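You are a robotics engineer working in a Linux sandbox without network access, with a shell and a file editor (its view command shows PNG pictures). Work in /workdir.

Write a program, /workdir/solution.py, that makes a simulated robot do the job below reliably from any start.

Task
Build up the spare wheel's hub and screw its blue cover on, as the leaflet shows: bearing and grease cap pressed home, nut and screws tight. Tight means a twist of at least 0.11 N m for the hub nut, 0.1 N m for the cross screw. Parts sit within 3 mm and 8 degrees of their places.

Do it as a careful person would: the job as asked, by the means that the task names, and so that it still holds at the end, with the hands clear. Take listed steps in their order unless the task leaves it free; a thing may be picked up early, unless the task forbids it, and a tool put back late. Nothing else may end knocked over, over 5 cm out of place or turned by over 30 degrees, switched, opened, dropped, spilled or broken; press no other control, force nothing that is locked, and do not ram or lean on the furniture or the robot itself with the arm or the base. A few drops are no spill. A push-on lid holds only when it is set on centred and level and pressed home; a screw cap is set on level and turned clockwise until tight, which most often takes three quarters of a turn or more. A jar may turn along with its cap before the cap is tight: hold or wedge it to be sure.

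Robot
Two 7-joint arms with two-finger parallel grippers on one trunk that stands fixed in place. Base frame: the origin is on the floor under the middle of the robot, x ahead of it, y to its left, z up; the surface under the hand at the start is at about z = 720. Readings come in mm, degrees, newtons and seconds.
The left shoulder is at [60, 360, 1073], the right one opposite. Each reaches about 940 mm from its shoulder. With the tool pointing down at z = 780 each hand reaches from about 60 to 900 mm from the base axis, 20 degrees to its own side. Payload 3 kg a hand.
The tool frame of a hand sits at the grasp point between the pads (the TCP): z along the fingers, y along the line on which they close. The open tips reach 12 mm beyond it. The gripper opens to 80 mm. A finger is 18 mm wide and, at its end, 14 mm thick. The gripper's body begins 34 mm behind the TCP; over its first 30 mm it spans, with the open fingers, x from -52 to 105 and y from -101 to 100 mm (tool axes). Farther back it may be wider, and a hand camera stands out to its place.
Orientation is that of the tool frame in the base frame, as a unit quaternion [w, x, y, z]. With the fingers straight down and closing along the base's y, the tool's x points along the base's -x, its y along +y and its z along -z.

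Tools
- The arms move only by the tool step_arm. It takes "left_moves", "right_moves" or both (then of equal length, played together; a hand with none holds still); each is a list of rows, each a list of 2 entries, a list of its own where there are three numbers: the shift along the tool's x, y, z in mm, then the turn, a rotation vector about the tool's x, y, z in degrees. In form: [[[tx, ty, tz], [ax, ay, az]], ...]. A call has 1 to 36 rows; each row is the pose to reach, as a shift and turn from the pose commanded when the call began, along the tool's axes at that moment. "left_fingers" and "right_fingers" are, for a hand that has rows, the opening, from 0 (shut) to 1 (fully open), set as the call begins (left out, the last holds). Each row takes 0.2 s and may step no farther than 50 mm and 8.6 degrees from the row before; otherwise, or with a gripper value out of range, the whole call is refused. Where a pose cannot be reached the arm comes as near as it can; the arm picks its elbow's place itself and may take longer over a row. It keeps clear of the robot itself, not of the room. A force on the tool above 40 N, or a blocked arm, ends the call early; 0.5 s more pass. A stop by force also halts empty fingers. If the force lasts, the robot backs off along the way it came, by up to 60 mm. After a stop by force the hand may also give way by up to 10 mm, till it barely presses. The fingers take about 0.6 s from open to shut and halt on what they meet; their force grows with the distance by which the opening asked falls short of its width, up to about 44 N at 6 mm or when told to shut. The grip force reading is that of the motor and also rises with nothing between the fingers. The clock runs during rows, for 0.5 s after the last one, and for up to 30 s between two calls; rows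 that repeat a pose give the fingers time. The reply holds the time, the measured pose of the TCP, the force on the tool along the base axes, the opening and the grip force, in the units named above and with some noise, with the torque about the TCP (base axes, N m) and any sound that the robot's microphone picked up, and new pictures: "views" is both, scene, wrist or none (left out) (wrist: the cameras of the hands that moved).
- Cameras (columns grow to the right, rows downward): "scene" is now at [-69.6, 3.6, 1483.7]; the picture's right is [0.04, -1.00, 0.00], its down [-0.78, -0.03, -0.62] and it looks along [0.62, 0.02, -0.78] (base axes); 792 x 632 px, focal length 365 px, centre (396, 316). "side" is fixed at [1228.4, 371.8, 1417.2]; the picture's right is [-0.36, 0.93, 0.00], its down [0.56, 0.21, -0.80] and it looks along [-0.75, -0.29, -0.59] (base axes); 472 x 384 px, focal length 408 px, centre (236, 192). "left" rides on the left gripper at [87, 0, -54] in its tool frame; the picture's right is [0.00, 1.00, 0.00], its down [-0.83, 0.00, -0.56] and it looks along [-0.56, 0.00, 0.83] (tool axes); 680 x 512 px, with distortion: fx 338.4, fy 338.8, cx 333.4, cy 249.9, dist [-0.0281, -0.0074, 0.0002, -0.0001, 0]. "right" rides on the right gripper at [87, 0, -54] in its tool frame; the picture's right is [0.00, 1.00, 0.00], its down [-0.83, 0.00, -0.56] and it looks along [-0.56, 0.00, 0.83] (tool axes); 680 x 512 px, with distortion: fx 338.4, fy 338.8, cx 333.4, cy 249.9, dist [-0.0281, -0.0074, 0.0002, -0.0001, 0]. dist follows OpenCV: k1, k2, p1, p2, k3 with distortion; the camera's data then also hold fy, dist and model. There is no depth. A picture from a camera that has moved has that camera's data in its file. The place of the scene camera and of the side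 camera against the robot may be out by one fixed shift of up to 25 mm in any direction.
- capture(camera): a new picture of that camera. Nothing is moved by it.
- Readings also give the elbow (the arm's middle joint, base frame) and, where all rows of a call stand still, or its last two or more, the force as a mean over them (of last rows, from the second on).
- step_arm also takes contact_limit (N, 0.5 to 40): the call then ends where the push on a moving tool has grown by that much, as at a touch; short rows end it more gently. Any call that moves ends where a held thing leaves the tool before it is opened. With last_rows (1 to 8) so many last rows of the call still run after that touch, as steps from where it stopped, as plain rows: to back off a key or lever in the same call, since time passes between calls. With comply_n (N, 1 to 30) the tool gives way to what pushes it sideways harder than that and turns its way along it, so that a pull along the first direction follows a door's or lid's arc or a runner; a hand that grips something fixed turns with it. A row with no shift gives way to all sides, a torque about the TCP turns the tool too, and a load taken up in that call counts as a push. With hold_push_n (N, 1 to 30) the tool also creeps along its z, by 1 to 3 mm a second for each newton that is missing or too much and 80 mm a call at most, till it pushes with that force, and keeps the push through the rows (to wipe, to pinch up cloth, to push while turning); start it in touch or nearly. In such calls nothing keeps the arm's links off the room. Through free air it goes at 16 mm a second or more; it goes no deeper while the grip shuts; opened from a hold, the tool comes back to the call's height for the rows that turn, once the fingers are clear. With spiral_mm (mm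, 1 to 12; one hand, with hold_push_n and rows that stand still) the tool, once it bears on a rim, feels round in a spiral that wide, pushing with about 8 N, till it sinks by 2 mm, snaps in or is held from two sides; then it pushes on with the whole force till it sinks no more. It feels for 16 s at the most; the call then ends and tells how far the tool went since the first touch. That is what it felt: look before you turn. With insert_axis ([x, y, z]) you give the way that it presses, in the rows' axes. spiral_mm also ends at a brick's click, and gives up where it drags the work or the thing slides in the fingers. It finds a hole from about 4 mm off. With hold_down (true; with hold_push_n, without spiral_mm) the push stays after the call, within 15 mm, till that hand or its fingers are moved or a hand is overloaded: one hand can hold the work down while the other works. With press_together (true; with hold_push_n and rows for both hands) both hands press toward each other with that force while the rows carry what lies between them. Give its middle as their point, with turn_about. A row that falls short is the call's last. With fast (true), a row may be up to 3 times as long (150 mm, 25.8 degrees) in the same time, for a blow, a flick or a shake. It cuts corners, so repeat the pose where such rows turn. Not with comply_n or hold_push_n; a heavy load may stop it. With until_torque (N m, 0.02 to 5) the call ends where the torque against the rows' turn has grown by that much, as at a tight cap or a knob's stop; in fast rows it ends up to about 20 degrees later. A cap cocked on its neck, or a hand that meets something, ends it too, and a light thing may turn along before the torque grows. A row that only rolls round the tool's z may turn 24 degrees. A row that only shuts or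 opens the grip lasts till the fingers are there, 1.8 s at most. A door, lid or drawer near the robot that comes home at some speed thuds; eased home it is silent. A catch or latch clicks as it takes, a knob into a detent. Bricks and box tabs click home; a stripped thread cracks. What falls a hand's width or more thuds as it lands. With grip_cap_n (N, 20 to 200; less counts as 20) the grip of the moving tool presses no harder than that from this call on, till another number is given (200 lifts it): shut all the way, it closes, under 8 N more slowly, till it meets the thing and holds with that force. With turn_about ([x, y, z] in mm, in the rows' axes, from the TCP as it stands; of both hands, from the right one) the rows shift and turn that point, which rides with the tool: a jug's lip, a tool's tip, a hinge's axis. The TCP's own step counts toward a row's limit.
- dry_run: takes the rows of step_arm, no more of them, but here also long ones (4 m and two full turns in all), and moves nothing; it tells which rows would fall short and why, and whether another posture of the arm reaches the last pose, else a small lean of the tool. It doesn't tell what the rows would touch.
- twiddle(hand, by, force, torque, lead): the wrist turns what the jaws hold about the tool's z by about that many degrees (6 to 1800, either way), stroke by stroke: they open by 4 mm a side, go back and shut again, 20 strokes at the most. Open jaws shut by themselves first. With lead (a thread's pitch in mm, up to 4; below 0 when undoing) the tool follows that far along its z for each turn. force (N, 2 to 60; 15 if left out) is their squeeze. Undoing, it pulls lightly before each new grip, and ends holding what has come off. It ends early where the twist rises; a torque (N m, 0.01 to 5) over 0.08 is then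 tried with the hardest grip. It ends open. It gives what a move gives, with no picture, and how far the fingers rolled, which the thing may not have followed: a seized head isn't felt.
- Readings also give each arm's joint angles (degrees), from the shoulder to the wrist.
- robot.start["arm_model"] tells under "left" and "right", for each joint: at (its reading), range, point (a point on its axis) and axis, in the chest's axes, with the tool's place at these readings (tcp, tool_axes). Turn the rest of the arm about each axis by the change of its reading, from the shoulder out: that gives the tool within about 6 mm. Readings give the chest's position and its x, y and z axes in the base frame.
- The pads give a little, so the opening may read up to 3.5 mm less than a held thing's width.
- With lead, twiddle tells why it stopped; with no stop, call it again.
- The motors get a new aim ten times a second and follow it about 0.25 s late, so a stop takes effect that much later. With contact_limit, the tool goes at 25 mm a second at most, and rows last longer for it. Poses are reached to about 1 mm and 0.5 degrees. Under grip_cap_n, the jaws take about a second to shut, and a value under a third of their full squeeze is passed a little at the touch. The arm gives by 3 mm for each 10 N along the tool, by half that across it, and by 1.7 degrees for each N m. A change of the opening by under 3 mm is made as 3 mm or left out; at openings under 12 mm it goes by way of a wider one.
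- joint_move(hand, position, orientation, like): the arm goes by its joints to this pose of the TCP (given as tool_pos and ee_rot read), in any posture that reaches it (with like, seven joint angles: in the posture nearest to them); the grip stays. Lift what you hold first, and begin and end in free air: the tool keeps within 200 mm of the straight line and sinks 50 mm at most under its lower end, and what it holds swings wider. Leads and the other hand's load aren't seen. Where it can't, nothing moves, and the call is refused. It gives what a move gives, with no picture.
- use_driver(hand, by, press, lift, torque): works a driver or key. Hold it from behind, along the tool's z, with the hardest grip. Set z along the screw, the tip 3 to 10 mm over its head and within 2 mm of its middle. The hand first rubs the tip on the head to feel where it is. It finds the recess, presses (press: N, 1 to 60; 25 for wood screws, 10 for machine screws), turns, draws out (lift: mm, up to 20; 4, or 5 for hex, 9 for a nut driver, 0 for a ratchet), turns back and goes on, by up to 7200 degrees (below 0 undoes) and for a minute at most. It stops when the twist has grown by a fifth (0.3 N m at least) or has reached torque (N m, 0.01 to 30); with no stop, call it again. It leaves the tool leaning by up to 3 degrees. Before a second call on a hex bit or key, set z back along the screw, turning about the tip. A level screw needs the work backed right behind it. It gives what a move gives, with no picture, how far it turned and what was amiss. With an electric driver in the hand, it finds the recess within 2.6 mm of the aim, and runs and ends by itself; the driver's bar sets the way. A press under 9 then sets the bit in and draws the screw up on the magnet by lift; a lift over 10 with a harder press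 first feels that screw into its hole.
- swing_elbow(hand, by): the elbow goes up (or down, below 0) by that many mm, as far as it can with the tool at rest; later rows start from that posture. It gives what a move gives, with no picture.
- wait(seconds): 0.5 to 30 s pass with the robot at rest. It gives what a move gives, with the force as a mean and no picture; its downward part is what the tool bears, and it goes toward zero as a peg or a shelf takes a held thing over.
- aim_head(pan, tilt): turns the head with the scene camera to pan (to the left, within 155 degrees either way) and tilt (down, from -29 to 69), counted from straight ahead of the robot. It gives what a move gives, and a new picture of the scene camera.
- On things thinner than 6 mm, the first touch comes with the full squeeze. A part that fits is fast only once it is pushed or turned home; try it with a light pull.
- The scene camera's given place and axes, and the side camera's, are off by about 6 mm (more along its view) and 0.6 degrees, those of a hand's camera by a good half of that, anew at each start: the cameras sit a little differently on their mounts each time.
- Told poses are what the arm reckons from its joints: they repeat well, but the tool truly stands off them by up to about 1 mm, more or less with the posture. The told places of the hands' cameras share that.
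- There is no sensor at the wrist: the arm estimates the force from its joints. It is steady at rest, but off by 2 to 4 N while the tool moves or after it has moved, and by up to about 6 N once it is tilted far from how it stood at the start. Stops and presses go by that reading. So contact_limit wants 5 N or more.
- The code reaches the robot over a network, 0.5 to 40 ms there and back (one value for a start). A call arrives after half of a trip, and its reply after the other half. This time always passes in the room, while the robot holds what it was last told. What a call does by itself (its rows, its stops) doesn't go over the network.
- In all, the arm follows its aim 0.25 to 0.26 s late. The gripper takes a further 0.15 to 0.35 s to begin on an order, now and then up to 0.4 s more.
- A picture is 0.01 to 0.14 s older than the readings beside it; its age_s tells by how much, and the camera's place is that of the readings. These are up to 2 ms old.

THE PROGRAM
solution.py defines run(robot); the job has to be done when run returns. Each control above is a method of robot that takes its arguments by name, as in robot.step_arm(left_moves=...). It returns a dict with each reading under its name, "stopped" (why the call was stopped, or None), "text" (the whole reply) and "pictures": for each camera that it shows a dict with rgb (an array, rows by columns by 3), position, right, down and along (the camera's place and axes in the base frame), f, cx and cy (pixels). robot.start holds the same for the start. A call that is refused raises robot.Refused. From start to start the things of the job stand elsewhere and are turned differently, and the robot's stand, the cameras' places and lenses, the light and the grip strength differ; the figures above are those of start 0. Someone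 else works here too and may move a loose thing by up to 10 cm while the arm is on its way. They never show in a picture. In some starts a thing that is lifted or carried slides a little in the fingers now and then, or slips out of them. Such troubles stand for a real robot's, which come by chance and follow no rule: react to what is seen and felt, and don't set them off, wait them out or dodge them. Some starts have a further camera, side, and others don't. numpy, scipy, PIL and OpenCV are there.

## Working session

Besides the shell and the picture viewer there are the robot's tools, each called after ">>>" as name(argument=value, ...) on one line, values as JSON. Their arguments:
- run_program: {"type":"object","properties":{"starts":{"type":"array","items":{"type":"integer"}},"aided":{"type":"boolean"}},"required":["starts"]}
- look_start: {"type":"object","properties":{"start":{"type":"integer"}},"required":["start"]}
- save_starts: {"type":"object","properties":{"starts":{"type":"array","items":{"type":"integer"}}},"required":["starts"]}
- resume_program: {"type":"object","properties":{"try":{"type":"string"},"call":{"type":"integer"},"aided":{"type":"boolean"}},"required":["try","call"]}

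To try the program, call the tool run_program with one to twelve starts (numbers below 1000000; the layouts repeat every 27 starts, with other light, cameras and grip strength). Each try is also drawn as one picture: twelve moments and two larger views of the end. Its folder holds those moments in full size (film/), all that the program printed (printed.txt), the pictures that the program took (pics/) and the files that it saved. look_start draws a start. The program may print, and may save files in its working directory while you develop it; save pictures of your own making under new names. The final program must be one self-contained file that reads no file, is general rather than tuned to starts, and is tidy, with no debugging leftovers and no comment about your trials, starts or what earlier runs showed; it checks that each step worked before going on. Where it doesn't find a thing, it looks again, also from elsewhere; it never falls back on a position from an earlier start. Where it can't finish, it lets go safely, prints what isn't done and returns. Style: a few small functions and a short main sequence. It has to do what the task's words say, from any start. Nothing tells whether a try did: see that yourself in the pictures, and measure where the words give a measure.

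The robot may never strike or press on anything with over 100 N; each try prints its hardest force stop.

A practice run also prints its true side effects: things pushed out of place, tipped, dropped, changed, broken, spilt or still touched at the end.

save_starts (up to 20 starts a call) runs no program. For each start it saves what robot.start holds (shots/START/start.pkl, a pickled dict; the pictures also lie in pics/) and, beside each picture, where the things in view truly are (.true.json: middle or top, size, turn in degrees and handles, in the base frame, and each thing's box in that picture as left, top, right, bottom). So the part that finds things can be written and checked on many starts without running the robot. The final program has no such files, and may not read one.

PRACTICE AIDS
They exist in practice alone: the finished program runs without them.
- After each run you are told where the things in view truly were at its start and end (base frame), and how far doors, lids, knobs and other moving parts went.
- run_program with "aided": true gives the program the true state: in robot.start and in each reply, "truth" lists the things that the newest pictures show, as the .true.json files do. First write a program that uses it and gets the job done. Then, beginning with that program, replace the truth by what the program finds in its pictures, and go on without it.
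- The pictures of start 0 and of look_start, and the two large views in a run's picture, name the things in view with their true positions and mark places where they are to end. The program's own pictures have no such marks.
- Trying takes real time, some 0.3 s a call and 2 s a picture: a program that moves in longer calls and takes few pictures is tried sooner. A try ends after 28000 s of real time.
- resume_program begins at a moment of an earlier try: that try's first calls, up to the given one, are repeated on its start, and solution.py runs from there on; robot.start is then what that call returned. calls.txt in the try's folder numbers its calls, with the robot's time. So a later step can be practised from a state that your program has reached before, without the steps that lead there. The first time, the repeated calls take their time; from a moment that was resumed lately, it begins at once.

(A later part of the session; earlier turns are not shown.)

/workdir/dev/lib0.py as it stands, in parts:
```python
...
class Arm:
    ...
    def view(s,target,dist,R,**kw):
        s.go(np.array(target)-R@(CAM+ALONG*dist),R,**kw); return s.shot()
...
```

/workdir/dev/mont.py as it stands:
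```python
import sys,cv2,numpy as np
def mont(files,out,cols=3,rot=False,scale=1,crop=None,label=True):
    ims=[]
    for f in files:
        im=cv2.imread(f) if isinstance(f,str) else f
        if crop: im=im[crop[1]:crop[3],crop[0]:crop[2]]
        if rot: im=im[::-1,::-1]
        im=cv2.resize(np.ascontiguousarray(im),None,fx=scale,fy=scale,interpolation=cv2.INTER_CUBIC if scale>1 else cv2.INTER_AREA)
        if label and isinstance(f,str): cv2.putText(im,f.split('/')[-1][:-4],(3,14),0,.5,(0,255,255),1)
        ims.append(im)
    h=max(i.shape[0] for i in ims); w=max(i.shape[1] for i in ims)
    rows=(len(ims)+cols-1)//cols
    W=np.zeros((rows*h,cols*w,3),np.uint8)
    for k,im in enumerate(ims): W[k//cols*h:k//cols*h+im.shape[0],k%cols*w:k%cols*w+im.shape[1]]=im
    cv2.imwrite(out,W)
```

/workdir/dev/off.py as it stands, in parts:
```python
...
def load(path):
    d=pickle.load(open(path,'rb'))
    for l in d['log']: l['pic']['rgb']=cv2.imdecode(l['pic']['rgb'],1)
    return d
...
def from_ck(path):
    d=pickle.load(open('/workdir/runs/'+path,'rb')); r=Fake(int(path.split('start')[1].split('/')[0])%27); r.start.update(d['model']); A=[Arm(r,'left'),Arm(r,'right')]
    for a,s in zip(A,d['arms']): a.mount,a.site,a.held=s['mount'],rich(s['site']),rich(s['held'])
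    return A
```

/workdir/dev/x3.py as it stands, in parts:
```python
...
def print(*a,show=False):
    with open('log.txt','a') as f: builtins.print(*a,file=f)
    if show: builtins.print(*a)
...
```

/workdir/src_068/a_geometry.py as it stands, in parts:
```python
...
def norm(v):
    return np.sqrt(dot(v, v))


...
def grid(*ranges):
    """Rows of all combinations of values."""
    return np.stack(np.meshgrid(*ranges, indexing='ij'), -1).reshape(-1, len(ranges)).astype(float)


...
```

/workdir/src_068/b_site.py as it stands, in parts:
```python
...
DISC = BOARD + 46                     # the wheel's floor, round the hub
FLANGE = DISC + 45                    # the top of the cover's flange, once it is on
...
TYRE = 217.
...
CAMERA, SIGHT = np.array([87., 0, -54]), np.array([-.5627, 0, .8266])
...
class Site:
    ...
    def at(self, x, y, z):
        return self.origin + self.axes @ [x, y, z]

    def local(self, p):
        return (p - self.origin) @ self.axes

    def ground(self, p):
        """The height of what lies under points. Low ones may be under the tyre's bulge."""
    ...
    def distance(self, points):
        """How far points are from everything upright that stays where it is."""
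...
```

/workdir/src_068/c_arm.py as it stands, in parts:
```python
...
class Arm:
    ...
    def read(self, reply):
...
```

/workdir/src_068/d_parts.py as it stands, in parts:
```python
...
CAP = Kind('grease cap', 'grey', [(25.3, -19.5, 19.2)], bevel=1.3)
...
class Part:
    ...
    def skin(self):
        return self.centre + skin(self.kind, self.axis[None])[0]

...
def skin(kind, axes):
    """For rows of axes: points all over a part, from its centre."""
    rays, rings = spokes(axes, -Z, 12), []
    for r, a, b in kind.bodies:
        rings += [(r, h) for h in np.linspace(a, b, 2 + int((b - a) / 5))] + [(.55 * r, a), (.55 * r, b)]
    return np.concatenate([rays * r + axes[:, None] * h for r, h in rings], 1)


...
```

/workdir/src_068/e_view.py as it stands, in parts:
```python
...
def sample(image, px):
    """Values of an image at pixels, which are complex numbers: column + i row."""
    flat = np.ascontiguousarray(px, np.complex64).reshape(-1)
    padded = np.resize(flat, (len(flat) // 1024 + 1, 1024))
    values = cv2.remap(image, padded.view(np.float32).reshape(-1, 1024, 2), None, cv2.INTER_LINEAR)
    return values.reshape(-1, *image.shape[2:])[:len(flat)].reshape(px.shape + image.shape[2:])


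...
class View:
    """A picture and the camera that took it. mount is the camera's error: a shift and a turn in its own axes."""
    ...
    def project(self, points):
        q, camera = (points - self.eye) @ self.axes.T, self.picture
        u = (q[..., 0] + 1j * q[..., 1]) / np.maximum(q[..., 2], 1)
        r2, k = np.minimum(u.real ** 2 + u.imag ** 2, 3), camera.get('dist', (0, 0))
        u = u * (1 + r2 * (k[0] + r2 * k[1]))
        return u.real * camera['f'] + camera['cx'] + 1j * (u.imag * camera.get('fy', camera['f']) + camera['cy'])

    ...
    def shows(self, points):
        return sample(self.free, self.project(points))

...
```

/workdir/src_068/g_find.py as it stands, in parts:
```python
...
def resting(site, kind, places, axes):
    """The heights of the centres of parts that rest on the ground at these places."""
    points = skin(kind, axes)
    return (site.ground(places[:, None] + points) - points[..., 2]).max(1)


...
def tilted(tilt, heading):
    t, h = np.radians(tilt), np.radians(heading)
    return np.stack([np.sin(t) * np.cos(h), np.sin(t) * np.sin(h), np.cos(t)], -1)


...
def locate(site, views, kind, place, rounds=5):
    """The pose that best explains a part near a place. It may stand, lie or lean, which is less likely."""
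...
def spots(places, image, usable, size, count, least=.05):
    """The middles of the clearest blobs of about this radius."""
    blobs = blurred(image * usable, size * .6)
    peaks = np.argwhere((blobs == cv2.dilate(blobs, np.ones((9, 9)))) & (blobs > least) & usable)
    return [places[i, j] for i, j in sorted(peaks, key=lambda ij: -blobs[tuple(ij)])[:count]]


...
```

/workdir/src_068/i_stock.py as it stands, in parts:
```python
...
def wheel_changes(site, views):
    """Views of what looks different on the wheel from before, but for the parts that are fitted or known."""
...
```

```bash
cd /workdir; cat src/d_parts.py src/g_find.py
```

```text
# ---------------------------------------------------------------- the parts

class Kind:
    """A part's shape, as cylinders (radius, from, to) along its axis with the one to hold first, and its colour."""

    def __init__(self, name, colour, bodies, bore=0., bevel=.3, soft=False, count=1):
        self.name, self.colour, self.bodies, self.bore, self.count = name, colour, bodies, bore, count
        self.radius, self.half, self.bevel, self.two_sided = bodies[0][0], bodies[0][2], bevel, bore > 0
        self.soft, self.extent = soft, np.abs(bodies).max()
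        self.toe_gap = 1.2 if self.half > 2 else .3   # how near to the floor the fingertips go for it


BEARING = Kind('bearing', 'red', [(16, -5, 5)], bore=6)
SPACER = Kind('spacer', 'grey', [(10, -5, 5)], bore=6.3)
SEAL = Kind('dust seal', 'orange', [(17, -3.5, 3.5)], bore=10.5, soft=True)
WASHER = Kind('washer', 'grey', [(12, -1, 1)], bore=6.3)
NUT = Kind('hub nut', 'gold', [(10.3, -5, 5)], bore=6)
CAP = Kind('grease cap', 'grey', [(25.3, -19.5, 19.2)], bevel=1.3)
BUSH = Kind('rubber bush', 'black', [(8, -5, 5)], bore=3.6, bevel=.6, soft=True, count=4)
SCREW = Kind('screw', 'steel', [(5.3, 7, 11), (2.7, -11, 7)], count=4)
DRIVER = Kind('screwdriver', 'gold', [(13.5, -11.5, 11.5), (16.8, 30, 85), (2.5, -112, -11.5)])
COVER = Kind('cover', 'blue', [(23, 0, 30), (62, 0, 14), (82, 0, 10), (132, -3, -1)])
HUB = Kind('hub', 'grey', [(25.5, 0, 45)])
POST = Kind('post', 'grey', [(13, 0, 34), (8, 34, 43)])
VALVE = Kind('valve', 'black', [(4.5, 0, 28)])
BLADE_TIP = -114.5                                  # along the screwdriver, from the middle of its yellow collar


class Part:
    """A part where it was seen. axis points to its top; level is its height if it sits on a peg, stand or seat."""

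    def __init__(self, kind, centre, axis=Z, score=1., level=None):
        self.kind, self.centre, self.axis, self.score, self.level = kind, centre, axis, score, level
        self.doubts, self.shifted = 0, False
        if kind.two_sided and self.axis[2] < 0:
            self.axis = -self.axis

    @property
    def tilt(self):
        return angle(self.axis, Z)

    @property
    def on_its_head(self):
        return self.tilt > 160

    def distance(self, points):
        return np.min([cylinder_distance(points, self.centre + self.axis * (a + b) / 2, self.axis, r, (b - a) / 2)
                       for r, a, b in self.kind.bodies], axis=0)

    def skin(self):
        return self.centre + skin(self.kind, self.axis[None])[0]

    def apart_from(self, others, slack):
        return all(other.distance(self.skin()).min() > -slack and other.distance(self.centre) > 1 for other in others)

    def depth(self, way=Z):
        """How far the part reaches from its centre against a direction."""
        c = self.axis @ way
        return max(r * np.sqrt(max(1 - c * c, 0)) - min(a * c, b * c) for r, a, b in self.kind.bodies)


def spokes(axes, toward, count):
    """For rows of axes: count radial directions round each, the first as near to toward as can be."""
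    u = unit(toward + [1e-4, 2e-4, 0] - axes * dot(toward, axes)[:, None])
    a = np.arange(count)[:, None] * 2 * np.pi / count
    return u[:, None] * np.cos(a) + np.cross(axes, u)[:, None] * np.sin(a)


def skin(kind, axes):
    """For rows of axes: points all over a part, from its centre."""
    rays, rings = spokes(axes, -Z, 12), []
    for r, a, b in kind.bodies:
        rings += [(r, h) for h in np.linspace(a, b, 2 + int((b - a) / 5))] + [(.55 * r, a), (.55 * r, b)]
    return np.concatenate([rays * r + axes[:, None] * h for r, h in rings], 1)


def outline(kind, centres, axes, eye):
    """For rows of poses: points on the edges that an eye sees of a part, and the pieces of edge they stand for."""
    rays, up = spokes(axes, eye - centres, 16), axes[:, None]
    near, along = (dot(eye - centres, axes) > 0)[:, None, None], np.roll(rays, -4, 1) * np.pi / 8
    front = [13, 14, 15, 0, 1, 2, 3]
    r, a, b = kind.bodies[0]
    curves = [(rays * (r - kind.bevel) + up * np.where(near, b, a), along * r),
              (rays[:, front] * r + up * np.where(near, a, b), along[:, front] * r)]
    if kind.bore:
        curves.append((rays * kind.bore + up * np.where(near, b, a), along * kind.bore))
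    for r, a, b in kind.bodies:
        count = max(3, int((b - a) / 9))
        heights = np.linspace(a, b, 2 * count + 1)[1::2].repeat(2)[:, None]
        curves.append((rays[:, [4, 12] * count] * r + up * heights, up.repeat(2 * count, 1) * (b - a) / count))
    if kind is SCREW:
        curves.append((rays[:, ::4] * r + up * a, along[:, ::4] * r * 2))
    points, pieces = (np.concatenate(column, 1) for column in zip(*curves))
    return points + centres[:, None], pieces


def surface(kind, centres, axes, eye, face_only):
    """For rows of poses: points that an eye sees inside a part, and points that it sees just beside it."""
    rays, up = spokes(axes, eye - centres, 16), axes[:, None]
    near = np.sign(dot(eye - centres, axes))[:, None, None]
    r, a, b = kind.bodies[0]
    ends = near * np.array([-1] * 4 + [0] + [1] * 7 + [0] + [-1] * 3)[:, None]
    inside, beside = ([rays * (r + grow) + up * ((a + b) / 2 + ends * ((b - a) / 2 + grow))] for grow in (-1.4, 1.4))
    if face_only:
        inside = [rays * (r + kind.bore) / 2 + up * near * b]
    if kind is SCREW:
        r, a, b = kind.bodies[1]
        heights = np.linspace(a + 1, b - 1, 8)[:, None]
        inside = [inside[0][:, ::2]] + [rays[:, [4, 12] * 4] * r * share + up * heights for share in (0, .5)]
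        beside = [rays[:, [4, 12] * 4] * (r + 2.2) + up * (heights - 1.5), up * (a - 2.5), up * (kind.half + 2.5),
                  rays[:, [4, 12]] * (kind.radius + 2) + up * (kind.half - 2)]
    return (np.concatenate(points, 1) + centres[:, None] for points in (inside, beside))


# ---------------------------------------------------------------- finding the parts

def tints(rgb):
    """How red and how yellow a colour is."""
    r, g, b = np.moveaxis(rgb, -1, 0)
    return np.stack([(r - g) / (r + g + 3), (g - b) / (g + b + 3)], -1)


def wood_tint(site, views):
    board = site.at(0, 0, 0) + grid(np.arange(-70, 225, 6), np.arange(235, 455, 6), (BOARD,)) @ site.axes.T
    seen = [sample(view.picture['rgb'], view.project(board[view.shows(board) > .99])) for view in views]
    return np.median(tints(np.concatenate(seen).astype(float)), 0)


def colour_map(rgb, colour, wood, masks, size):
    """From 0 to 1: how well each pixel matches a part's colour. masks: the board, and what is beside it."""
    red, yellow = np.moveaxis(tints(rgb) - wood, -1, 0).astype(np.float32)
    if colour == 'red':
        return ramp(red, .06, .2) * ramp(yellow, .08, 0)
    if colour == 'orange':
        return ramp(red, .1, .2) * ramp(yellow, .05, .15)
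    if colour == 'gold':
        return ramp(red, .17, .1) * ramp(yellow, .08, .22)
    if colour == 'dark':
        light = np.log(rgb[..., 0] + 6)
        return ramp(backdrop(light, masks, size) - light, .2, 1.)
    warmth, light = np.clip(red + yellow, -.3, .03), np.log(rgb[..., 2] + 3)
    usual = backdrop(warmth, masks, size)
    grey = np.clip((usual - warmth) / np.maximum(usual + .24, .1), -.3, 1)
    light = light - backdrop(light, masks, size)
    if colour == 'black':
        return grey * (.6 + .4 * ramp(light, .1, -.4)) * ramp(light, .8, .4) + .2 * ramp(light, -.1, -.6)
    if colour == 'steel':
        return np.maximum(grey * ramp(light, -.5, 0), ramp(warmth, -.04, -.12) * ramp(light, .1, .6))
    return grey


def mark_board(site, view):
    """Marks the board in a picture, so that its edge does not pass for a part's."""
    rim = [(-300, 100), (-300, BOARD_SIDE - .8), (BOARD_END - .4, BOARD_SIDE - .8), (BOARD_END - .4, 100)]
    px = view.project(np.concatenate([np.linspace(site.at(*rim[i - 1], BOARD), site.at(*rim[i], BOARD), 40)
                                      for i in range(4)]))
    view.board = np.zeros_like(view.free)
    cv2.fillPoly(view.board, [np.c_[px.real, px.imag].clip(-3000, 3000).round().astype(np.int32)], 1)


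def colour_at(site, view, colour, points):
    def make():
        if colour == 'changed':
            return .3 * view.change
        if view.board is None:
            mark_board(site, view)
        masks = [(mask * view.free).astype(np.float32) for mask in (view.board, 1 - view.board)]
        return colour_map(blurred(view.picture['rgb'].astype(np.float32), 1), colour, site.wood, masks, 25)
    return view.lookup(colour, make, view.project(points))


def worth(view, points):
    """How much a picture tells about points: it should be near, steep and out of the shade."""
    sight, px, green = view.eye - points, view.project(points), view.picture['rgb'][..., 1]
    light = view.lookup('light', lambda: ramp(blurred(np.log(green + np.float32(12)), 5), 2.4, 4.1), px).clip(0) ** 2
    return sample(view.free, px) * light * (200 / norm(sight)) ** 2 * (sight[..., 2] / norm(sight)) ** 3


def worth_near(view, place):
    return worth(view, place + grid((-7, 7), (-7, 7), (0,))).mean()


def match(site, views, kind, centres, axes, blur):
    """For rows of poses: how well the pictures show such a part there, by its edges and its colour."""
    total = weight = 0
    colour = 'dark' if kind is BUSH and site.ground(centres.mean(0)) > BOARD else kind.colour
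    colour = colour if views[0].change is None or kind is DRIVER else 'changed'
    weights = np.array([worth_near(view, centres.mean(0)) for view in views]) + 1e-4
    for view, w in zip(views, weights / weights.max()):
        if view.board is None:
            mark_board(site, view)
        points, pieces = outline(kind, centres, axes, view.eye)
        px = view.project(points)
        pieces = view.project(points + pieces) - px
        lengths = np.abs(pieces)
        shown = (sample(view.free, px) * lengths).sum(1) / lengths.sum(1)
        edges = (view.agreement(px, pieces, blur) * lengths).sum(1) / lengths.sum(1)
        inside, beside = (colour_at(site, view, colour, p).mean(1)
                          for p in surface(kind, centres, axes, view.eye, colour == 'red'))
        total += w * (2 * edges if kind is CAP else edges + (inside - beside) * shown ** 2)
        weight += w * shown
    return total / (weight + .1)


def resting(site, kind, places, axes):
    """The heights of the centres of parts that rest on the ground at these places."""
    points = skin(kind, axes)
    return (site.ground(places[:, None] + points) - points[..., 2]).max(1)


def unsupported(site, kind, centres, axes):
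    """For rows of leaning poses: the gap to a second support, which is the other floor or the wall."""
    points = centres[:, None] + skin(kind, axes)
    heights, on_board = points[..., 2] - site.ground(points), site.ground(points) == BOARD
    gaps = np.maximum(np.where(on_board, heights, 9).min(1), np.where(on_board, 9, heights).min(1))
    return np.minimum(gaps, np.abs(WALL - site.local(points)[..., 1].max(1)))


def tilted(tilt, heading):
    t, h = np.radians(tilt), np.radians(heading)
    return np.stack([np.sin(t) * np.cos(h), np.sin(t) * np.sin(h), np.cos(t)], -1)


def search_pose(site, views, kind, place, tilts, rounds=5, level=None, headings=(0, 360)):
    """The best pose near a place with a tilt in this range, by a random search that narrows in."""
    leaning = tilts[1] > tilts[0] and level is None
    afloat = leaning and (kind is DRIVER or site.ground(place) > BOARD)
    random, count = np.random.default_rng(0), (120 if tilts[1] > tilts[0] else 50) * rounds
    sliding = kind is SCREW and rounds < 3           # a first guess may be anywhere from a screw's shank to its head
    first, reach = count * (8 if kind is DRIVER else 4 if sliding else 1), .3 * kind.radius + 2 + .2 * rounds
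    centres = place + random.uniform(-1, 1, (first, 3)) * (2 if afloat and kind is DRIVER else reach)
    axes = tilted(random.uniform(*tilts, first), random.uniform(*headings, first))
    centres -= sliding * axes * random.uniform(-3, 9, (first, 1))
    for spread, blur in ((2, 2.5), (1.2, 1.5), (.7, 1), (.4, 1), (0, 1))[:rounds]:
        if not afloat or spread == 2 and kind is not DRIVER:
            centres[:, 2] = level or resting(site, kind, centres, axes)
        scores = match(site, views, kind, centres, axes, blur)
        if leaning and not afloat:
            scores -= .02 * np.minimum(unsupported(site, kind, centres, axes), 7)
        best = np.argsort(-scores)[:10].repeat(count // 25)
        part = Part(kind, centres[best[0]], axes[best[0]], scores[best[0]], level)
        centres = centres[best] + random.normal(0, spread * .7, (len(best), 3))
        axes = unit(axes[best] + random.normal(0, spread / min(kind.extent, 60), (len(best), 3)))
        axes = tilted(np.clip(angle(axes, Z), *tilts), angle_about(Z, X, axes))
    return part


def locate(site, views, kind, place, rounds=5):
    """The pose that best explains a part near a place. It may stand, lie or lean, which is less likely."""
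    views = sorted(views, key=lambda view: -worth_near(view, place))[:3 if rounds > 2 else 2]
    ways = [((0, 0), 0), ((8, 60), .04), ((60, 90), .08)]
    if kind is SCREW:
        ways = [((80, 80), 0), ((180, 180), .03), ((25, 135), .04)]
    elif kind in (BUSH, SPACER, NUT):
        ways = [((0, 0), 0), ((90, 90), .05), ((8, 60), .04)]
    elif kind is CAP:
        ways = [((0, 0), 0), ((8, 20), .04)]
        ways[1:1] = [((90, 90), .1), ((70, 90), .15)] * (CAP in site.handled)
    found = [(search_pose(site, views, kind, place, tilts, rounds), doubt) for tilts, doubt in ways[:rounds]]
    part = max(found, key=lambda pair: pair[0].score - pair[1])[0]
    if kind is CAP and part.axis @ site.cap_top < -.2:
        part.axis = -part.axis
    return part


def seated(site, views, kind, place):
    """The best match for a part that stands upright on a seat near this place."""
    views = sorted(views, key=lambda view: -worth_near(view, place))[:3]
    return search_pose(site, views, kind, place, (0, 0), level=place[2])


def top_view(site, views, height):
    """Places on a grid of 1 mm over the board and the table, and their colours as all pictures show them."""
    targets = site.local(np.array([view.target for view in views]))
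    reach = .7 * norm(views[0].eye - views[0].target) + 10
    xs, ys = (np.arange(low, high) for low, high in zip(np.maximum(targets.min(0)[:2] - reach, (-300, -600)),
                                                        np.minimum(targets.max(0)[:2] + reach, (480, WALL - 2))))
    places = site.at(0, 0, 0) + grid(xs, ys, (0,)).reshape(len(xs), len(ys), 3) @ site.axes.T
    places[..., 2] = site.ground(places) + height
    rgb = total = 0
    for view in views:
        weight = worth(view, places)[..., None] ** 2
        rgb, total = rgb + sample(view.picture['rgb'], view.project(places)) * weight, total + weight
    return places, (rgb / (total + 1e-9)).astype(np.float32), total[..., 0] > 1e-3


def spots(places, image, usable, size, count, least=.05):
    """The middles of the clearest blobs of about this radius."""
    blobs = blurred(image * usable, size * .6)
    peaks = np.argwhere((blobs == cv2.dilate(blobs, np.ones((9, 9)))) & (blobs > least) & usable)
    return [places[i, j] for i, j in sorted(peaks, key=lambda ij: -blobs[tuple(ij)])[:count]]


def candidates(site, views, kind, count, known):
    """Poses that parts of a kind may have, beside those that are known."""
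    if kind is DRIVER:
        return [lying_driver(site, views, place) for place in yellow_spots(site, views)]
    places, rgb, seen = top_view(site, views, 39 if kind is CAP else 5)
    ground = site.ground(places)
    usable = seen & (site.distance(places * [1, 1, 0] + Z * np.maximum(ground + 8, BOARD + 8)[..., None]) > 1.5)
    usable &= ground <= BOARD
    for part in known + site.fittings:
        usable &= part.distance(places) > 2
    size = max(.9 * kind.radius, 5)
    masks = [(usable & (ground == level)).astype(np.float32) for level in (BOARD, TABLE)]
    image = colour_map(blurred(rgb, .7), kind.colour, site.wood, masks, 2.5 * size)
    found = spots(places, image, usable, size, 3 if kind.colour in ('red', 'orange', 'gold') else 20)
    rough = sorted((locate(site, views, kind, place, 2) for place in found), key=lambda part: -part.score)
    return [locate(site, views, kind, part.centre) for part in rough[:count + 3] if part.score > .25]


def yellow_spots(site, views):
    """Places where the screwdriver's collar may be."""
    places, rgb, seen = top_view(site, views, 15)
    return spots(places, colour_map(blurred(rgb, .7), 'gold', site.wood, None, None), seen, 12, 2, .15)


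def lying_driver(site, views, place):
    """The screwdriver with its collar near a place. If it does not lie flat, the collar is where all see yellow."""
    views = sorted(views, key=lambda view: -worth_near(view, place))[:3]
    flat = search_pose(site, views, DRIVER, place, (86.5, 87), level=site.ground(place) + 12.3)
    if flat.score > 1.2 and site.ground(place) <= BOARD:
        return flat
    places = place * [1, 1, 0] + grid(*[np.arange(-45, 46, 3)] * 2, np.arange(TABLE, FLANGE + 70, 3))
    yellow = sum(colour_at(site, view, 'gold', places).clip(0) for view in views)
    yellow = blurred(yellow.reshape(31, 31, -1), 2).ravel()
    collar = places[(yellow >= .85 * yellow.max()) & (norm(places - places[yellow.argmax()]) < 25)].mean(0)
    free = search_pose(site, views, DRIVER, collar, (45, 135))
    return free if free.score > flat.score + .25 * (norm(free.centre - flat.centre) < 12) else flat


def find_parts(site, views, wanted):
    """Adds to the list the parts that these pictures show, and returns them; wanted says how many of each kind."""
    parts, known = site.parts, len(site.parts)
    views = [view.without([] if site.fitted else site.fittings) for view in views]
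    for group in ([DRIVER], [CAP], [BEARING], [SEAL], [NUT], [WASHER], [SPACER, BUSH, SCREW]):
        views = [view.without(parts, site.screens() if group == [CAP] else ()) for view in views]
        left = {kind: wanted[kind] for kind in group if wanted.get(kind)}
        found = [part for kind in left for part in candidates(site, views, kind, left[kind], parts)]
        for part in sorted(found, key=lambda part: -part.score):
            enough = .7 if part.kind is DRIVER else .55
            if part.score > enough + .1 * site.in_vain(part) and part.apart_from(parts, 2.5) and left[part.kind]:
                parts.append(part)
                left[part.kind] -= 1
    return parts[known:]
```

```bash
cd /workdir; cat src/h_grasp.py src/j_fetch.py src/y_main.py src/z_run.py
```

```text
# ---------------------------------------------------------------- planning a grasp

class Grasp:
    """A tool pose on a part that is this wide between the pads. offset, axis and up are in the tool's axes."""

    def __init__(self, part, p, R, width, square=True):
        self.part, self.p, self.R, self.width, self.square = part, p, R, width, square
        self.opening, self.least = width + 10, .3 * width if square else 2.5
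        self.pivot = None                             # the point about which the screwdriver swivels between the pads
        self.measured = False
        self.offset, self.axis, self.up = (part.centre - p) @ R, part.axis @ R, Z @ R

    def before(self, distance):
        return self.p - unit(self.R[:, 2] - Z) * distance

    def load(self):
        return self.carried(np.zeros(3), np.eye(3)).skin()

    def carried(self, p, R):
        """The part with the tool at this pose."""
        return Part(self.part.kind, p + R @ self.offset, R @ self.axis)


def room(site, p, R, opening, parts):
    """For rows of tool poses: the hand's clearance from what is fixed, and from the loose parts."""
    hand = hand_points(p, R, opening)
    fixed = np.minimum(site.distance(hand), site.floor_distance(hand) + 2.2).min(-1)
    near = [part for part in parts if norm(part.centre - p).min() < 160]
    return fixed, np.min([part.distance(hand).min(-1) for part in near] + [fixed + 50], axis=0)


def toes(p, R, width):
    """For rows of tool poses: the corners of the fingertips, opened for parts of these widths."""
    corners = grid((-9, 9), (-14, -1e-3, 1e-3, 14), (TIP,))
    corners = corners + np.sign(corners * Y) * (width / 2 + 5)[:, None, None]
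    return p[:, None] + corners @ R.swapaxes(1, 2)


def over_wheel(site, part, p, R, width):
    """Raises tool poses on a part that lies on the wheel, to keep the hand off the tyre."""
    if site.ground(part.centre) <= BOARD or part.level:
        return p
    hand = hand_points(p + site.give(part.centre), R, width + 10)
    return p + np.clip(2.7 - site.distance(hand).min(1), 0, 6)[:, None] * Z


def square_poses(site, part, leans):
    """Tool poses with the pads along a part's round side, at these angles to its axis; their widths and costs."""
    kind = part.kind
    level = unit(np.cross(part.axis, Z)) if 5 < part.tilt < 175 else site.axes[:, 0]
    level = unit(level - part.axis * (level @ part.axis))
    around, lean, sideways = grid(np.arange(0, 360, 10), leans, (-7, -5, -2.5, 0, 2.5, 5, 7)).T
    y = turn(part.axis, around) @ level
    z = -part.axis * np.cos(np.radians(lean))[:, None] - np.cross(y, part.axis) * np.sin(np.radians(lean))[:, None]
    keep = (z[:, 2] < -.55) & (np.abs(y[:, 2]) < .3)
    R, sideways = np.stack([np.cross(y, z), y, z], -1)[keep], sideways[keep]
    (_, a, b), width = kind.bodies[0], np.full(len(R), 2. * kind.radius)
    line, half = part.centre + np.linspace(a, b, 21)[:, None] * part.axis, min((b - a) / 2, 11)
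    spare = (b - a) / 2 - half                        # a long part is held near its upper end, or anywhere if it lies
    p = line[10] + spare * part.axis[2] * part.axis - R[:, :, 2] * (TIP - max(half, 4.5))
    p -= R[:, :, 0] * (sideways * (1 + spare / 7 * np.abs(R[:, :, 0] @ part.axis)))[:, None]
    corners = toes(p, R, width)
    short = kind.toe_gap - np.minimum(site.floor_distance(corners), corners[..., 2] - site.ground(corners)).min(1)
    if part.tilt < 30:
        short = np.maximum(short, -9 - ((corners - part.centre) @ part.axis).min(1) - kind.half)
    p = p - R[:, :, 2] * (np.maximum(short, 0) / -R[:, 2, 2])[:, None]
    p = over_wheel(site, part, p, R, width)
    hold = on_pads(kind, line, p, R) * (b - a) / min(b - a, 8)
    cost = (sideways / 5) ** 2 + 4 * (np.abs(sideways) > 5) + 6 * (1 - np.minimum(hold, 1)) ** 2
    return p, R, width, np.where(hold < .4, np.inf, cost)


def pinch_poses(site, part):
    """Level pinches from any side with the fingertips down by the floor, which can move a part but not right it."""
    yaw, pitch, sideways = grid(np.arange(-180, 180, 10), np.r_[-50:31:5, 33.5], (-6, -3, 0, 3, 6)).T
    R, points = facing(yaw, pitch), part.skin()
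    along = R[:, :, 1] @ (points - part.centre).T
    width, middle = np.ptp(along, axis=1), (along.max(1) + along.min(1)) / 2
    p = part.centre + R[:, :, 1] * middle[:, None] + np.cross(R[:, :, 1], Z) * sideways[:, None]
    p -= R[:, :, 2] * TIP + R[:, :, 0] * np.clip(pitch / 5, -6, 6)[:, None]
    corners = toes(p, R, width)
    short = (site.ground(corners) + part.kind.toe_gap - corners[..., 2]).max(1)
    p[:, 2] += np.maximum(short, -3 if part.on_its_head else -6)
    p = over_wheel(site, part, p, R, width)
    hold, slant = on_pads(part.kind, points, p, R), np.sin(2 * np.radians(angle(R[:, :, 1], part.axis)))
    return p, R, width, 4 * slant ** 2 + np.where(hold < .25, np.inf, 12 * (1 - np.minimum(hold, .8)) ** 2)


def on_pads(kind, points, p, R):
    """For rows of tool poses: the share of the points that lie between the pads."""
    q = (points - p[:, None]) @ R
    return ((np.abs(q[..., 0]) < 7.5) & (q[..., 2] < TIP - min(kind.toe_gap, 1)) & (q[..., 2] > -7)).mean(1)


def grasps(arm, part, leans=None, among=None):
    """Grasps that are free and in reach, the best first: square ones at these leans, or else pinches."""
    site = arm.site
    others = [other for other in (among or site.parts) + site.fittings if other.distance(part.centre) > 0]
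    p, R, width, cost = pinch_poses(site, part) if leans is None else square_poses(site, part, leans)
    cost += (angle(R[:, :, 2], -Z) / 30) ** 2 + (R[:, 2, 1] / .12) ** 2
    tried = sum((norm(p - failed.p) < 10) & (norm((R - failed.R).reshape(-1, 9)) < .6) for failed in site.failures)
    cost += np.where(tried < 2, 5. * tried, np.inf)
    body = p[:, None] + BODY @ R.swapaxes(1, 2)
    cost[(site.local(body)[..., 1].max(1) > WALL - 2.5) | (site.floor_distance(body).min(1) < 2)] = np.inf
    order = np.argsort(cost)[:min(np.isfinite(cost).sum(), 700)]
    if not len(order):
        return
    p, R, width, cost = p[order], R[order], width[order], cost[order]
    for back in (0, 12, 30, 50):
        fixed, loose = room(site, p - unit(R[:, :, 2] - Z) * back + site.give(part.centre), R, width + 10, others)
        cost += (np.maximum(7 - fixed, 0) / 3) ** 2 + (np.maximum(6 - loose, 0) / 3) ** 2
        cost[(fixed < 2.4) | (loose < .5)] = np.inf
    order = np.argsort(cost)[:np.isfinite(cost).sum()]
    for batch in range(0, min(len(order), 240), 40):
        for total, i in sorted((cost[i] + .6 * arm.effort(p[i], R[i]), i) for i in order[batch:batch + 40]):
            grasp = Grasp(part, p[i], R[i], width[i], leans is not None)
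            if np.isfinite(total) and np.isfinite(arm.effort(grasp.before(50), R[i])):
                yield grasp


def any_grasp(arm, part, among=None):
    """A grasp that can at least move a part, or None."""
    ways = [None] if part.kind is SCREW and part.on_its_head else [np.arange(-175, 181, 5), None]
    return next((grasp for leans in ways for grasp in grasps(arm, part, leans, among)), None)


def stuck_parts(arm):
    """The parts that no grasp reaches, even when all others that can be taken away are gone."""
    left, count = [part for part in arm.site.parts if part.kind is not DRIVER], None
    fixed = [part for part in arm.site.parts if part.kind is DRIVER]
    while count != len(left):
        count = len(left)
        for part in list(left):
            if any_grasp(arm, part, left + fixed):
                left.remove(part)
    return left


# ---------------------------------------------------------------- picking parts up

def take(arm, grasp):
    """Picks a part up, after a last look at it."""
    site, part, kind = arm.site, grasp.part, grasp.part.kind
    site.failures.append(grasp)
    arm.release(grasp.opening)
    arm.go(grasp.before(50), grasp.R)
    site.failures.pop()
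    grasp.p = grasp.p - part.centre
    if not still_there(arm, part):
        raise Retry(f'the {kind.name} lies elsewhere')
    grasp.p += part.centre
    near = grasp.before(min(part.centre[2] + part.depth(-Z) + TIP + 5 - grasp.p[2], 40))
    site.parts.remove(part)
    site.failures.append(grasp)
    site.handled.add(kind)
    arm.lost = part
    if kind is DRIVER and not site.driver_out:
        site.driver_home, site.driver_out = site.driver_home if at_home(site, part) else part, True
    for goal in (near, grasp.p):
        if arm.feel(goal, step=4, force=8) and norm(arm.p - goal) > 2:
            raise Retry(f'a finger met something beside the {kind.name}')
        arm.settle(goal, grasp.R)
    if kind is WASHER and not part.level:
        arm.feel(grasp.p - 3 * Z, step=.5, force=5)
    arm.grip(20 if kind.soft else 200)
    if not (.7 * grasp.width if grasp.square and not kind.soft else grasp.least) < arm.opening < grasp.width + 2:
        raise Retry(f'the fingers missed the {kind.name}')
    arm.held = Grasp(grasp.carried(grasp.p, grasp.R), arm.p, arm.R, grasp.width, grasp.square)
    arm.held.offset[1] *= not grasp.square
    arm.held.pivot = grasp.pivot
    site.searches[kind] = 0
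    arm.move(grasp.before(45), grasp.R, step=15)
    site.failures.pop()


def holds(arm, grasp, place, tilt=0., yaws=np.arange(-180, 180, 15), standing=False):
    """Tool poses that bring a part's middle to a place, or stand it there, the best first. tilt None: as it lay."""
    site = arm.site
    lean = angle_about(Y, -Z, grasp.up if tilt is None else grasp.axis)
    R = facing(np.array(yaws), np.sign(lean) * (abs(lean) - (tilt or 0)))
    p = place - R @ grasp.offset
    if standing:
        fingers = hand_points(np.zeros(3), R[0], grasp.opening)[:, 2].min() if tilt is None else 0
        p[:, 2] = place[2] - min((grasp.load() @ R[0, 2]).min(), fingers)
    others = [part for part in site.parts if part is not grasp.part]
    fixed, loose = np.min([room(site, p + up * Z, R, grasp.opening, others) for up in (0, 30)], axis=0)
    free = np.flatnonzero((fixed > 2.4) & (loose > 3))
    costs = [arm.effort(p[i], R[i]) + arm.effort(p[i] + 30 * Z, R[i]) + (angle(R[i, :, 0], arm.R[:, 0]) / 90) ** 2
             + (max(10 - fixed[i], 0) / 5) ** 2 for i in free]
    return [(p[i], R[i]) for cost, i in sorted(zip(costs, free)) if np.isfinite(cost)]


def ease_to(arm, p, R):
    if not arm.move(p, R, step=5, contact_limit=12):
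        raise Retry('something was in the way')
    arm.settle(p, R, .3)


def hover(arm, pose, rise):
    p, R = pose
    arm.go(p + max(rise + 20, 45) * Z, R)
    ease_to(arm, p + rise * Z, R)


def sink(arm, height, slack, step):
    """Lowers the held part till it bears, feeling round for the opening if it lands more than slack too high."""
    for _ in range(2):
        arm.feel(arm.p * [1, 1, 0] + (height - 3) * Z, step)
        if arm.p[2] < height + slack:
            return
        arm.hold(3, hold_push_n=6, spiral_mm=4, insert_axis=(-Z @ arm.R).tolist())
    if arm.p[2] > height + slack:
        raise Retry(f'the {arm.held.part.kind.name} did not go in')


def lower(arm, pose, rise, slack, step=2.):
    hover(arm, pose, rise)
    sink(arm, pose[0][2], slack, step)


def let_go(arm, rise=40.):
    arm.release(arm.held.opening)
    arm.lost = None
    arm.move(arm.p + rise * Z, step=15)


def free_places(site):
    """Places just over the board with room all round, the roomiest first."""
    places = site.at(0, 0, 0) + grid(np.arange(30, 200, 10), np.arange(270, 380, 10), (BOARD + 1.5,)) @ site.axes.T
    near = [site.distance(places), *(part.distance(places) for part in site.parts)]
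    near = np.min(near + [norm(places - place) - 30 for place in site.blocked[-3:]], axis=0)
    return places[np.argsort(-np.minimum(near, 55) + .05 * norm(places - site.at(90, 330, BOARD)))[:12:3]]


def upright_spot(arm, grasp):
    """A tool pose that stands a grasped part on the board, or a screw in a stand; None if there is none."""
    site, screw = arm.site, grasp.part.kind is SCREW
    places = [site.at(x, y, BOARD + 2) for x, y in STANDS] if screw else free_places(site)
    others = [part for part in site.parts if part is not grasp.part]
    places = [place for place in places if all(part.distance(place) > 9 for part in others)]
    places.sort(key=lambda place: sum(norm((place - blocked)[:2]) < 15 for blocked in site.blocked))
    for tilt, place in product(() if not grasp.square else (0,) if screw else (0, 15, 30), places):
        for pose in holds(arm, grasp, place, tilt, standing=True):
            return pose


def righting_grasp(arm, part):
    """A grasp by which a part can be stood upright in the open, or None."""
    for leans in (np.r_[-35:51:5], np.r_[-45:56:5] if part.kind is SCREW else np.r_[-60:76:5]):
        for grasp in islice(grasps(arm, part, leans), 0, 20, 4):
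            if (part.shifted or arm.effort(grasp.p, grasp.R) < EASY) and upright_spot(arm, grasp):
                return grasp


def toppling_grasp(arm, part):
    """A grasp by which the cap, if it stands on its head, can be laid on its side; else None."""
    if part.kind is CAP and part.on_its_head:
        for grasp in islice(grasps(arm, part, np.r_[135:151:5, -150:-134:5]), 0, 40, 2):
            if holds(arm, grasp, free_places(arm.site)[0], 100, standing=True):
                return grasp


def lying_spot(arm, grasp):
    """A tool pose that lays a grasped part down as it lay, if it can be where it is easy to right. A part that
    stood on its head is leaned till it topples."""
    tilts = () if not grasp.part.on_its_head else (100,) if grasp.part.kind is CAP else (125, 235, 135, 225, 140, 220)
    poses = [pose for tilt in (*tilts, None) for place in free_places(arm.site)
             for pose in holds(arm, grasp, place, tilt, standing=True)]
    poses.sort(key=lambda pose: arm.effort(*pose) > EASY)
    for p, R in poses[:24:2]:
        if righting_grasp(arm, grasp.carried(p - 1.5 * Z, R)):
            return p, R
    if not poses:
        raise GiveUp(f'there is no room to put the {grasp.part.kind.name} down')
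    return poses[0]


def set_down(arm):
    """Puts the held part down in the open, upright if the hand can turn it so."""
    site, grasp, kind = arm.site, arm.held, arm.held.part.kind
    pose = upright_spot(arm, grasp)
    into_stand = pose and kind is SCREW
    p, R = pose or lying_spot(arm, grasp)
    centre = p + R @ grasp.offset - 2 * Z
    site.blocked.append(np.r_[centre[:2], BOARD])
    lower(arm, (p, R), *((12, 4, 1) if into_stand else (8, 20)))
    site.blocked.pop()
    let_go(arm)
    if kind is CAP:
        site.cap_top = R @ grasp.axis
    if into_stand:
        site.parts.append(Part(kind, centre, level=BOARD + 11))
    else:
        for part in look_for(arm, {kind: 1}, centre):
            part.shifted = True


def shifting_grasp(arm, parts):
    """A grasp that improves how one of these parts lies, or moves another out of its way; None if there is none."""
    for plan in (righting_grasp, toppling_grasp, any_grasp):
        for grasp in filter(None, (plan(arm, part) for part in parts)):
            return grasp
    stuck = stuck_parts(arm)
    for part in (part for part in parts if part not in stuck):
        neighbours = sorted(arm.site.parts, key=lambda other: other.distance(part.centre))
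        return next(filter(None, (any_grasp(arm, other) for other in neighbours if other.kind is not DRIVER)), None)


def fetch(arm, kind, goal, leans=(0,), **options):
    """Takes a part, in several goes if it lies badly. Returns the tool pose that has it upright at the goal."""
    if arm.held:
        lay_driver_back(arm)
    arm.site.wheel_before = arm.site.wheel_before or wheel_views(arm)
    for _ in range(8):
        parts = parts_of(arm, kind)
        direct = (grasp for part in parts if part.tilt < 5 and arm.site.ground(part.centre) <= BOARD
                  for grasp in islice(grasps(arm, part, leans), 10))
        for grasp in direct:
            if holds(arm, grasp, goal, **options):
                take(arm, grasp)
                for pose in holds(arm, arm.held, goal, **options):
                    return pose
                raise Retry(f'the {kind.name} is not held well')
        grasp = shifting_grasp(arm, parts)
        if grasp:
            take(arm, grasp)
            set_down(arm)
        else:
            rake_out(arm, kind)
    raise Retry(f'the {kind.name} could not be brought upright')


# ---------------------------------------------------------------- the job

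def measure_wheel(left):
    right = left.other
    pictures = left.robot.start['pictures']
    finds = [find_wheel(View(pictures[name])) for name in ('scene', 'left', 'right')]
    centre, _ = max(finds, key=lambda found: found[1])
    centre[2] = DISC
    learn_site(right, centre.copy())
    park(right)
    leaflet = find_leaflet(View(left.robot.capture(camera='scene')['pictures']['scene']))
    learn_site(left, centre.copy())
    left.site.leaflet = right.site.leaflet = leaflet


def recover(arm):
    """Gets the hand clear, and empty of all but the screwdriver, after a step went wrong."""
    site = arm.site
    if not arm.held:
        arm.release(min(arm.opening + 8, 80))
    if arm.p[2] < FLANGE + 60:
        arm.move(arm.p + 40 * Z, step=15)
    if arm.held and arm.held.pivot is None:
        set_down(arm)
    elif arm.lost and not arm.held:
        part, arm.lost = arm.lost, None
        if part.kind is COVER:
            site.cover = np.r_[part.centre[:2], FLANGE]
        elif site.ground(part.centre) > BOARD or not look_for(arm, {part.kind: 1}, part.centre):
            site.dropped = True
            if site.in_vain(part) > 1 or not search_fallen(arm, part.kind):
                search(arm, part.kind)


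def persist(step, arm, *details):
    """Does a step, and does it again if it goes wrong."""
    for attempt in range(30):
        try:
            if attempt:
                recover(arm)
            return step(arm, *details)
        except Retry as trouble:
            print(f'{trouble}: trying again')
    raise GiveUp('it went wrong too often')


def steps(left, right):
    return [('measure the wheel', measure_wheel, left),
            ('press the bearing in', press_on, left, BEARING, 16),
            ('put the spacer on', slide_on, left, SPACER),
            ('put the dust seal on', slide_on, left, SEAL),
            ('put the washer on', slide_on, left, WASHER),
            ('tighten the hub nut', screw_nut, left),
            ('press the grease cap on', press_on, left, CAP, 20),
            *[(f'seat bush {i + 1}', seat_bush, left, post) for i, post in enumerate(POSTS)],
            ('fit the cover', fit_cover, right),
            *[(f'put screw {i + 1} in', insert_screw, left, post) for i, post in enumerate(POSTS)],
            *[(f'run screw {i + 1} down', run_down, left, post) for i, post in enumerate(POSTS)],
            *[(f'tighten screw {i + 1}', tighten, left, post) for i, post in enumerate(POSTS)],
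            ('lay the screwdriver back', lay_driver_back, left),
            ('draw the hand back', park, left)]


def stand_down(arm):
    """Puts down what the hand holds and draws it back, as far as that can be done."""
    for action in (recover, lay_driver_back, park):
        with suppress(GiveUp, Retry):
            action(arm)


def run(robot):
    left, right = Arm(robot, 'left'), Arm(robot, 'right')
    left.other, right.other = right, left
    to_do = steps(left, right)
    try:
        while to_do:
            persist(*to_do[0][1:])
            to_do.pop(0)
        print('The hub is built up and the cover is screwed on.')
    except GiveUp as reason:
        print(f'Stopped because {reason}. Not done:', ', '.join(name for name, *_ in to_do))
        for arm in (left, right):
            if arm.site:
                stand_down(arm)
```

```bash
cd /workdir; export OMP_NUM_THREADS=1 OPENBLAS_NUM_THREADS=1; cat > dev/q44.py <<'E'
exec(open('/workdir/dev/off.py').read())
run='068_start34'; d=load(f'runs/{run}/data.pkl'); log=d['log']
L,R=from_ck(run+'/ck_1.pkl'); S=L.site; S.handled={CAP}
def V(l): return View(l['pic'],l['mount'],l['opening'])
tg=[S.at(0,0,FLANGE)+45*tilted(90,y+180) for y in (40,-50,-140)]
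def isw(l,j): return l['side']=='left' and l['opening']>75 and norm(l['p']+l['R']@(CAMERA+SIGHT*210)-tg[j])<4
idx=[i for i in range(len(log)-2) if all(isw(log[i+j],j) for j in range(3))]
print(idx)
S.wheel_before=[V(l) for l in log[idx[0]:idx[0]+3]]
vs=[V(l) for l in log[idx[1]:idx[1]+3]]
for t in log[idx[1]]['truth']:
    if 'cap' in t['name']: print(t, S.local(np.array(t['centre'])))
views=wheel_changes(S,vs); kind=CAP; site=S
span = np.arange(-TYRE, TYRE)
places = site.at(0, 0, 0) + grid(span, span, (FLANGE,)).reshape(len(span), -1, 3)
places[..., 2] = site.ground(places) + min(kind.half, kind.radius)
shown = [view.shows(places).astype(np.float32) for view in views]
image = sum(sample(view.change, view.project(places)) * w for view, w in zip(views, shown)) / (sum(shown) + .5)
for place in spots(places, image, places[..., 2] > DISC, 1.3 * max(kind.radius, 7), 5, .07):
    part=locate(site, views, kind, locate(site, views, kind, place, 3).centre)
    print(S.local(place),S.local(part.centre),part.tilt,part.score,[round(o.distance(part.skin()).min(),1) for o in site.fittings],resting(site, kind, part.centre[None], part.axis[None]))
cv2.imwrite('dev/o.png',np.hstack([v.picture['rgb'][:,:,::-1] for v in vs]))
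E
python dev/q44.py
```

```text
[8, 20]
{'name': 'grease cap', 'centre': [429.0, 257.0, 806.0], 'size': [51.0, 51.0, 39.0], 'yaw': 6.0, 'tilt': 9, 'foot_top_z': [783.0, 830.0]} [ -7.8  42.7 806. ]
[  8.   52.  802.2] [ -8.8  41.8 804.7] 10.490556626023741 0.7324936307541088 [np.float64(-10.0), np.float64(115.2), np.float64(101.8), np.float64(34.1), np.float64(49.1), np.float64(91.2)] [806.8]
```

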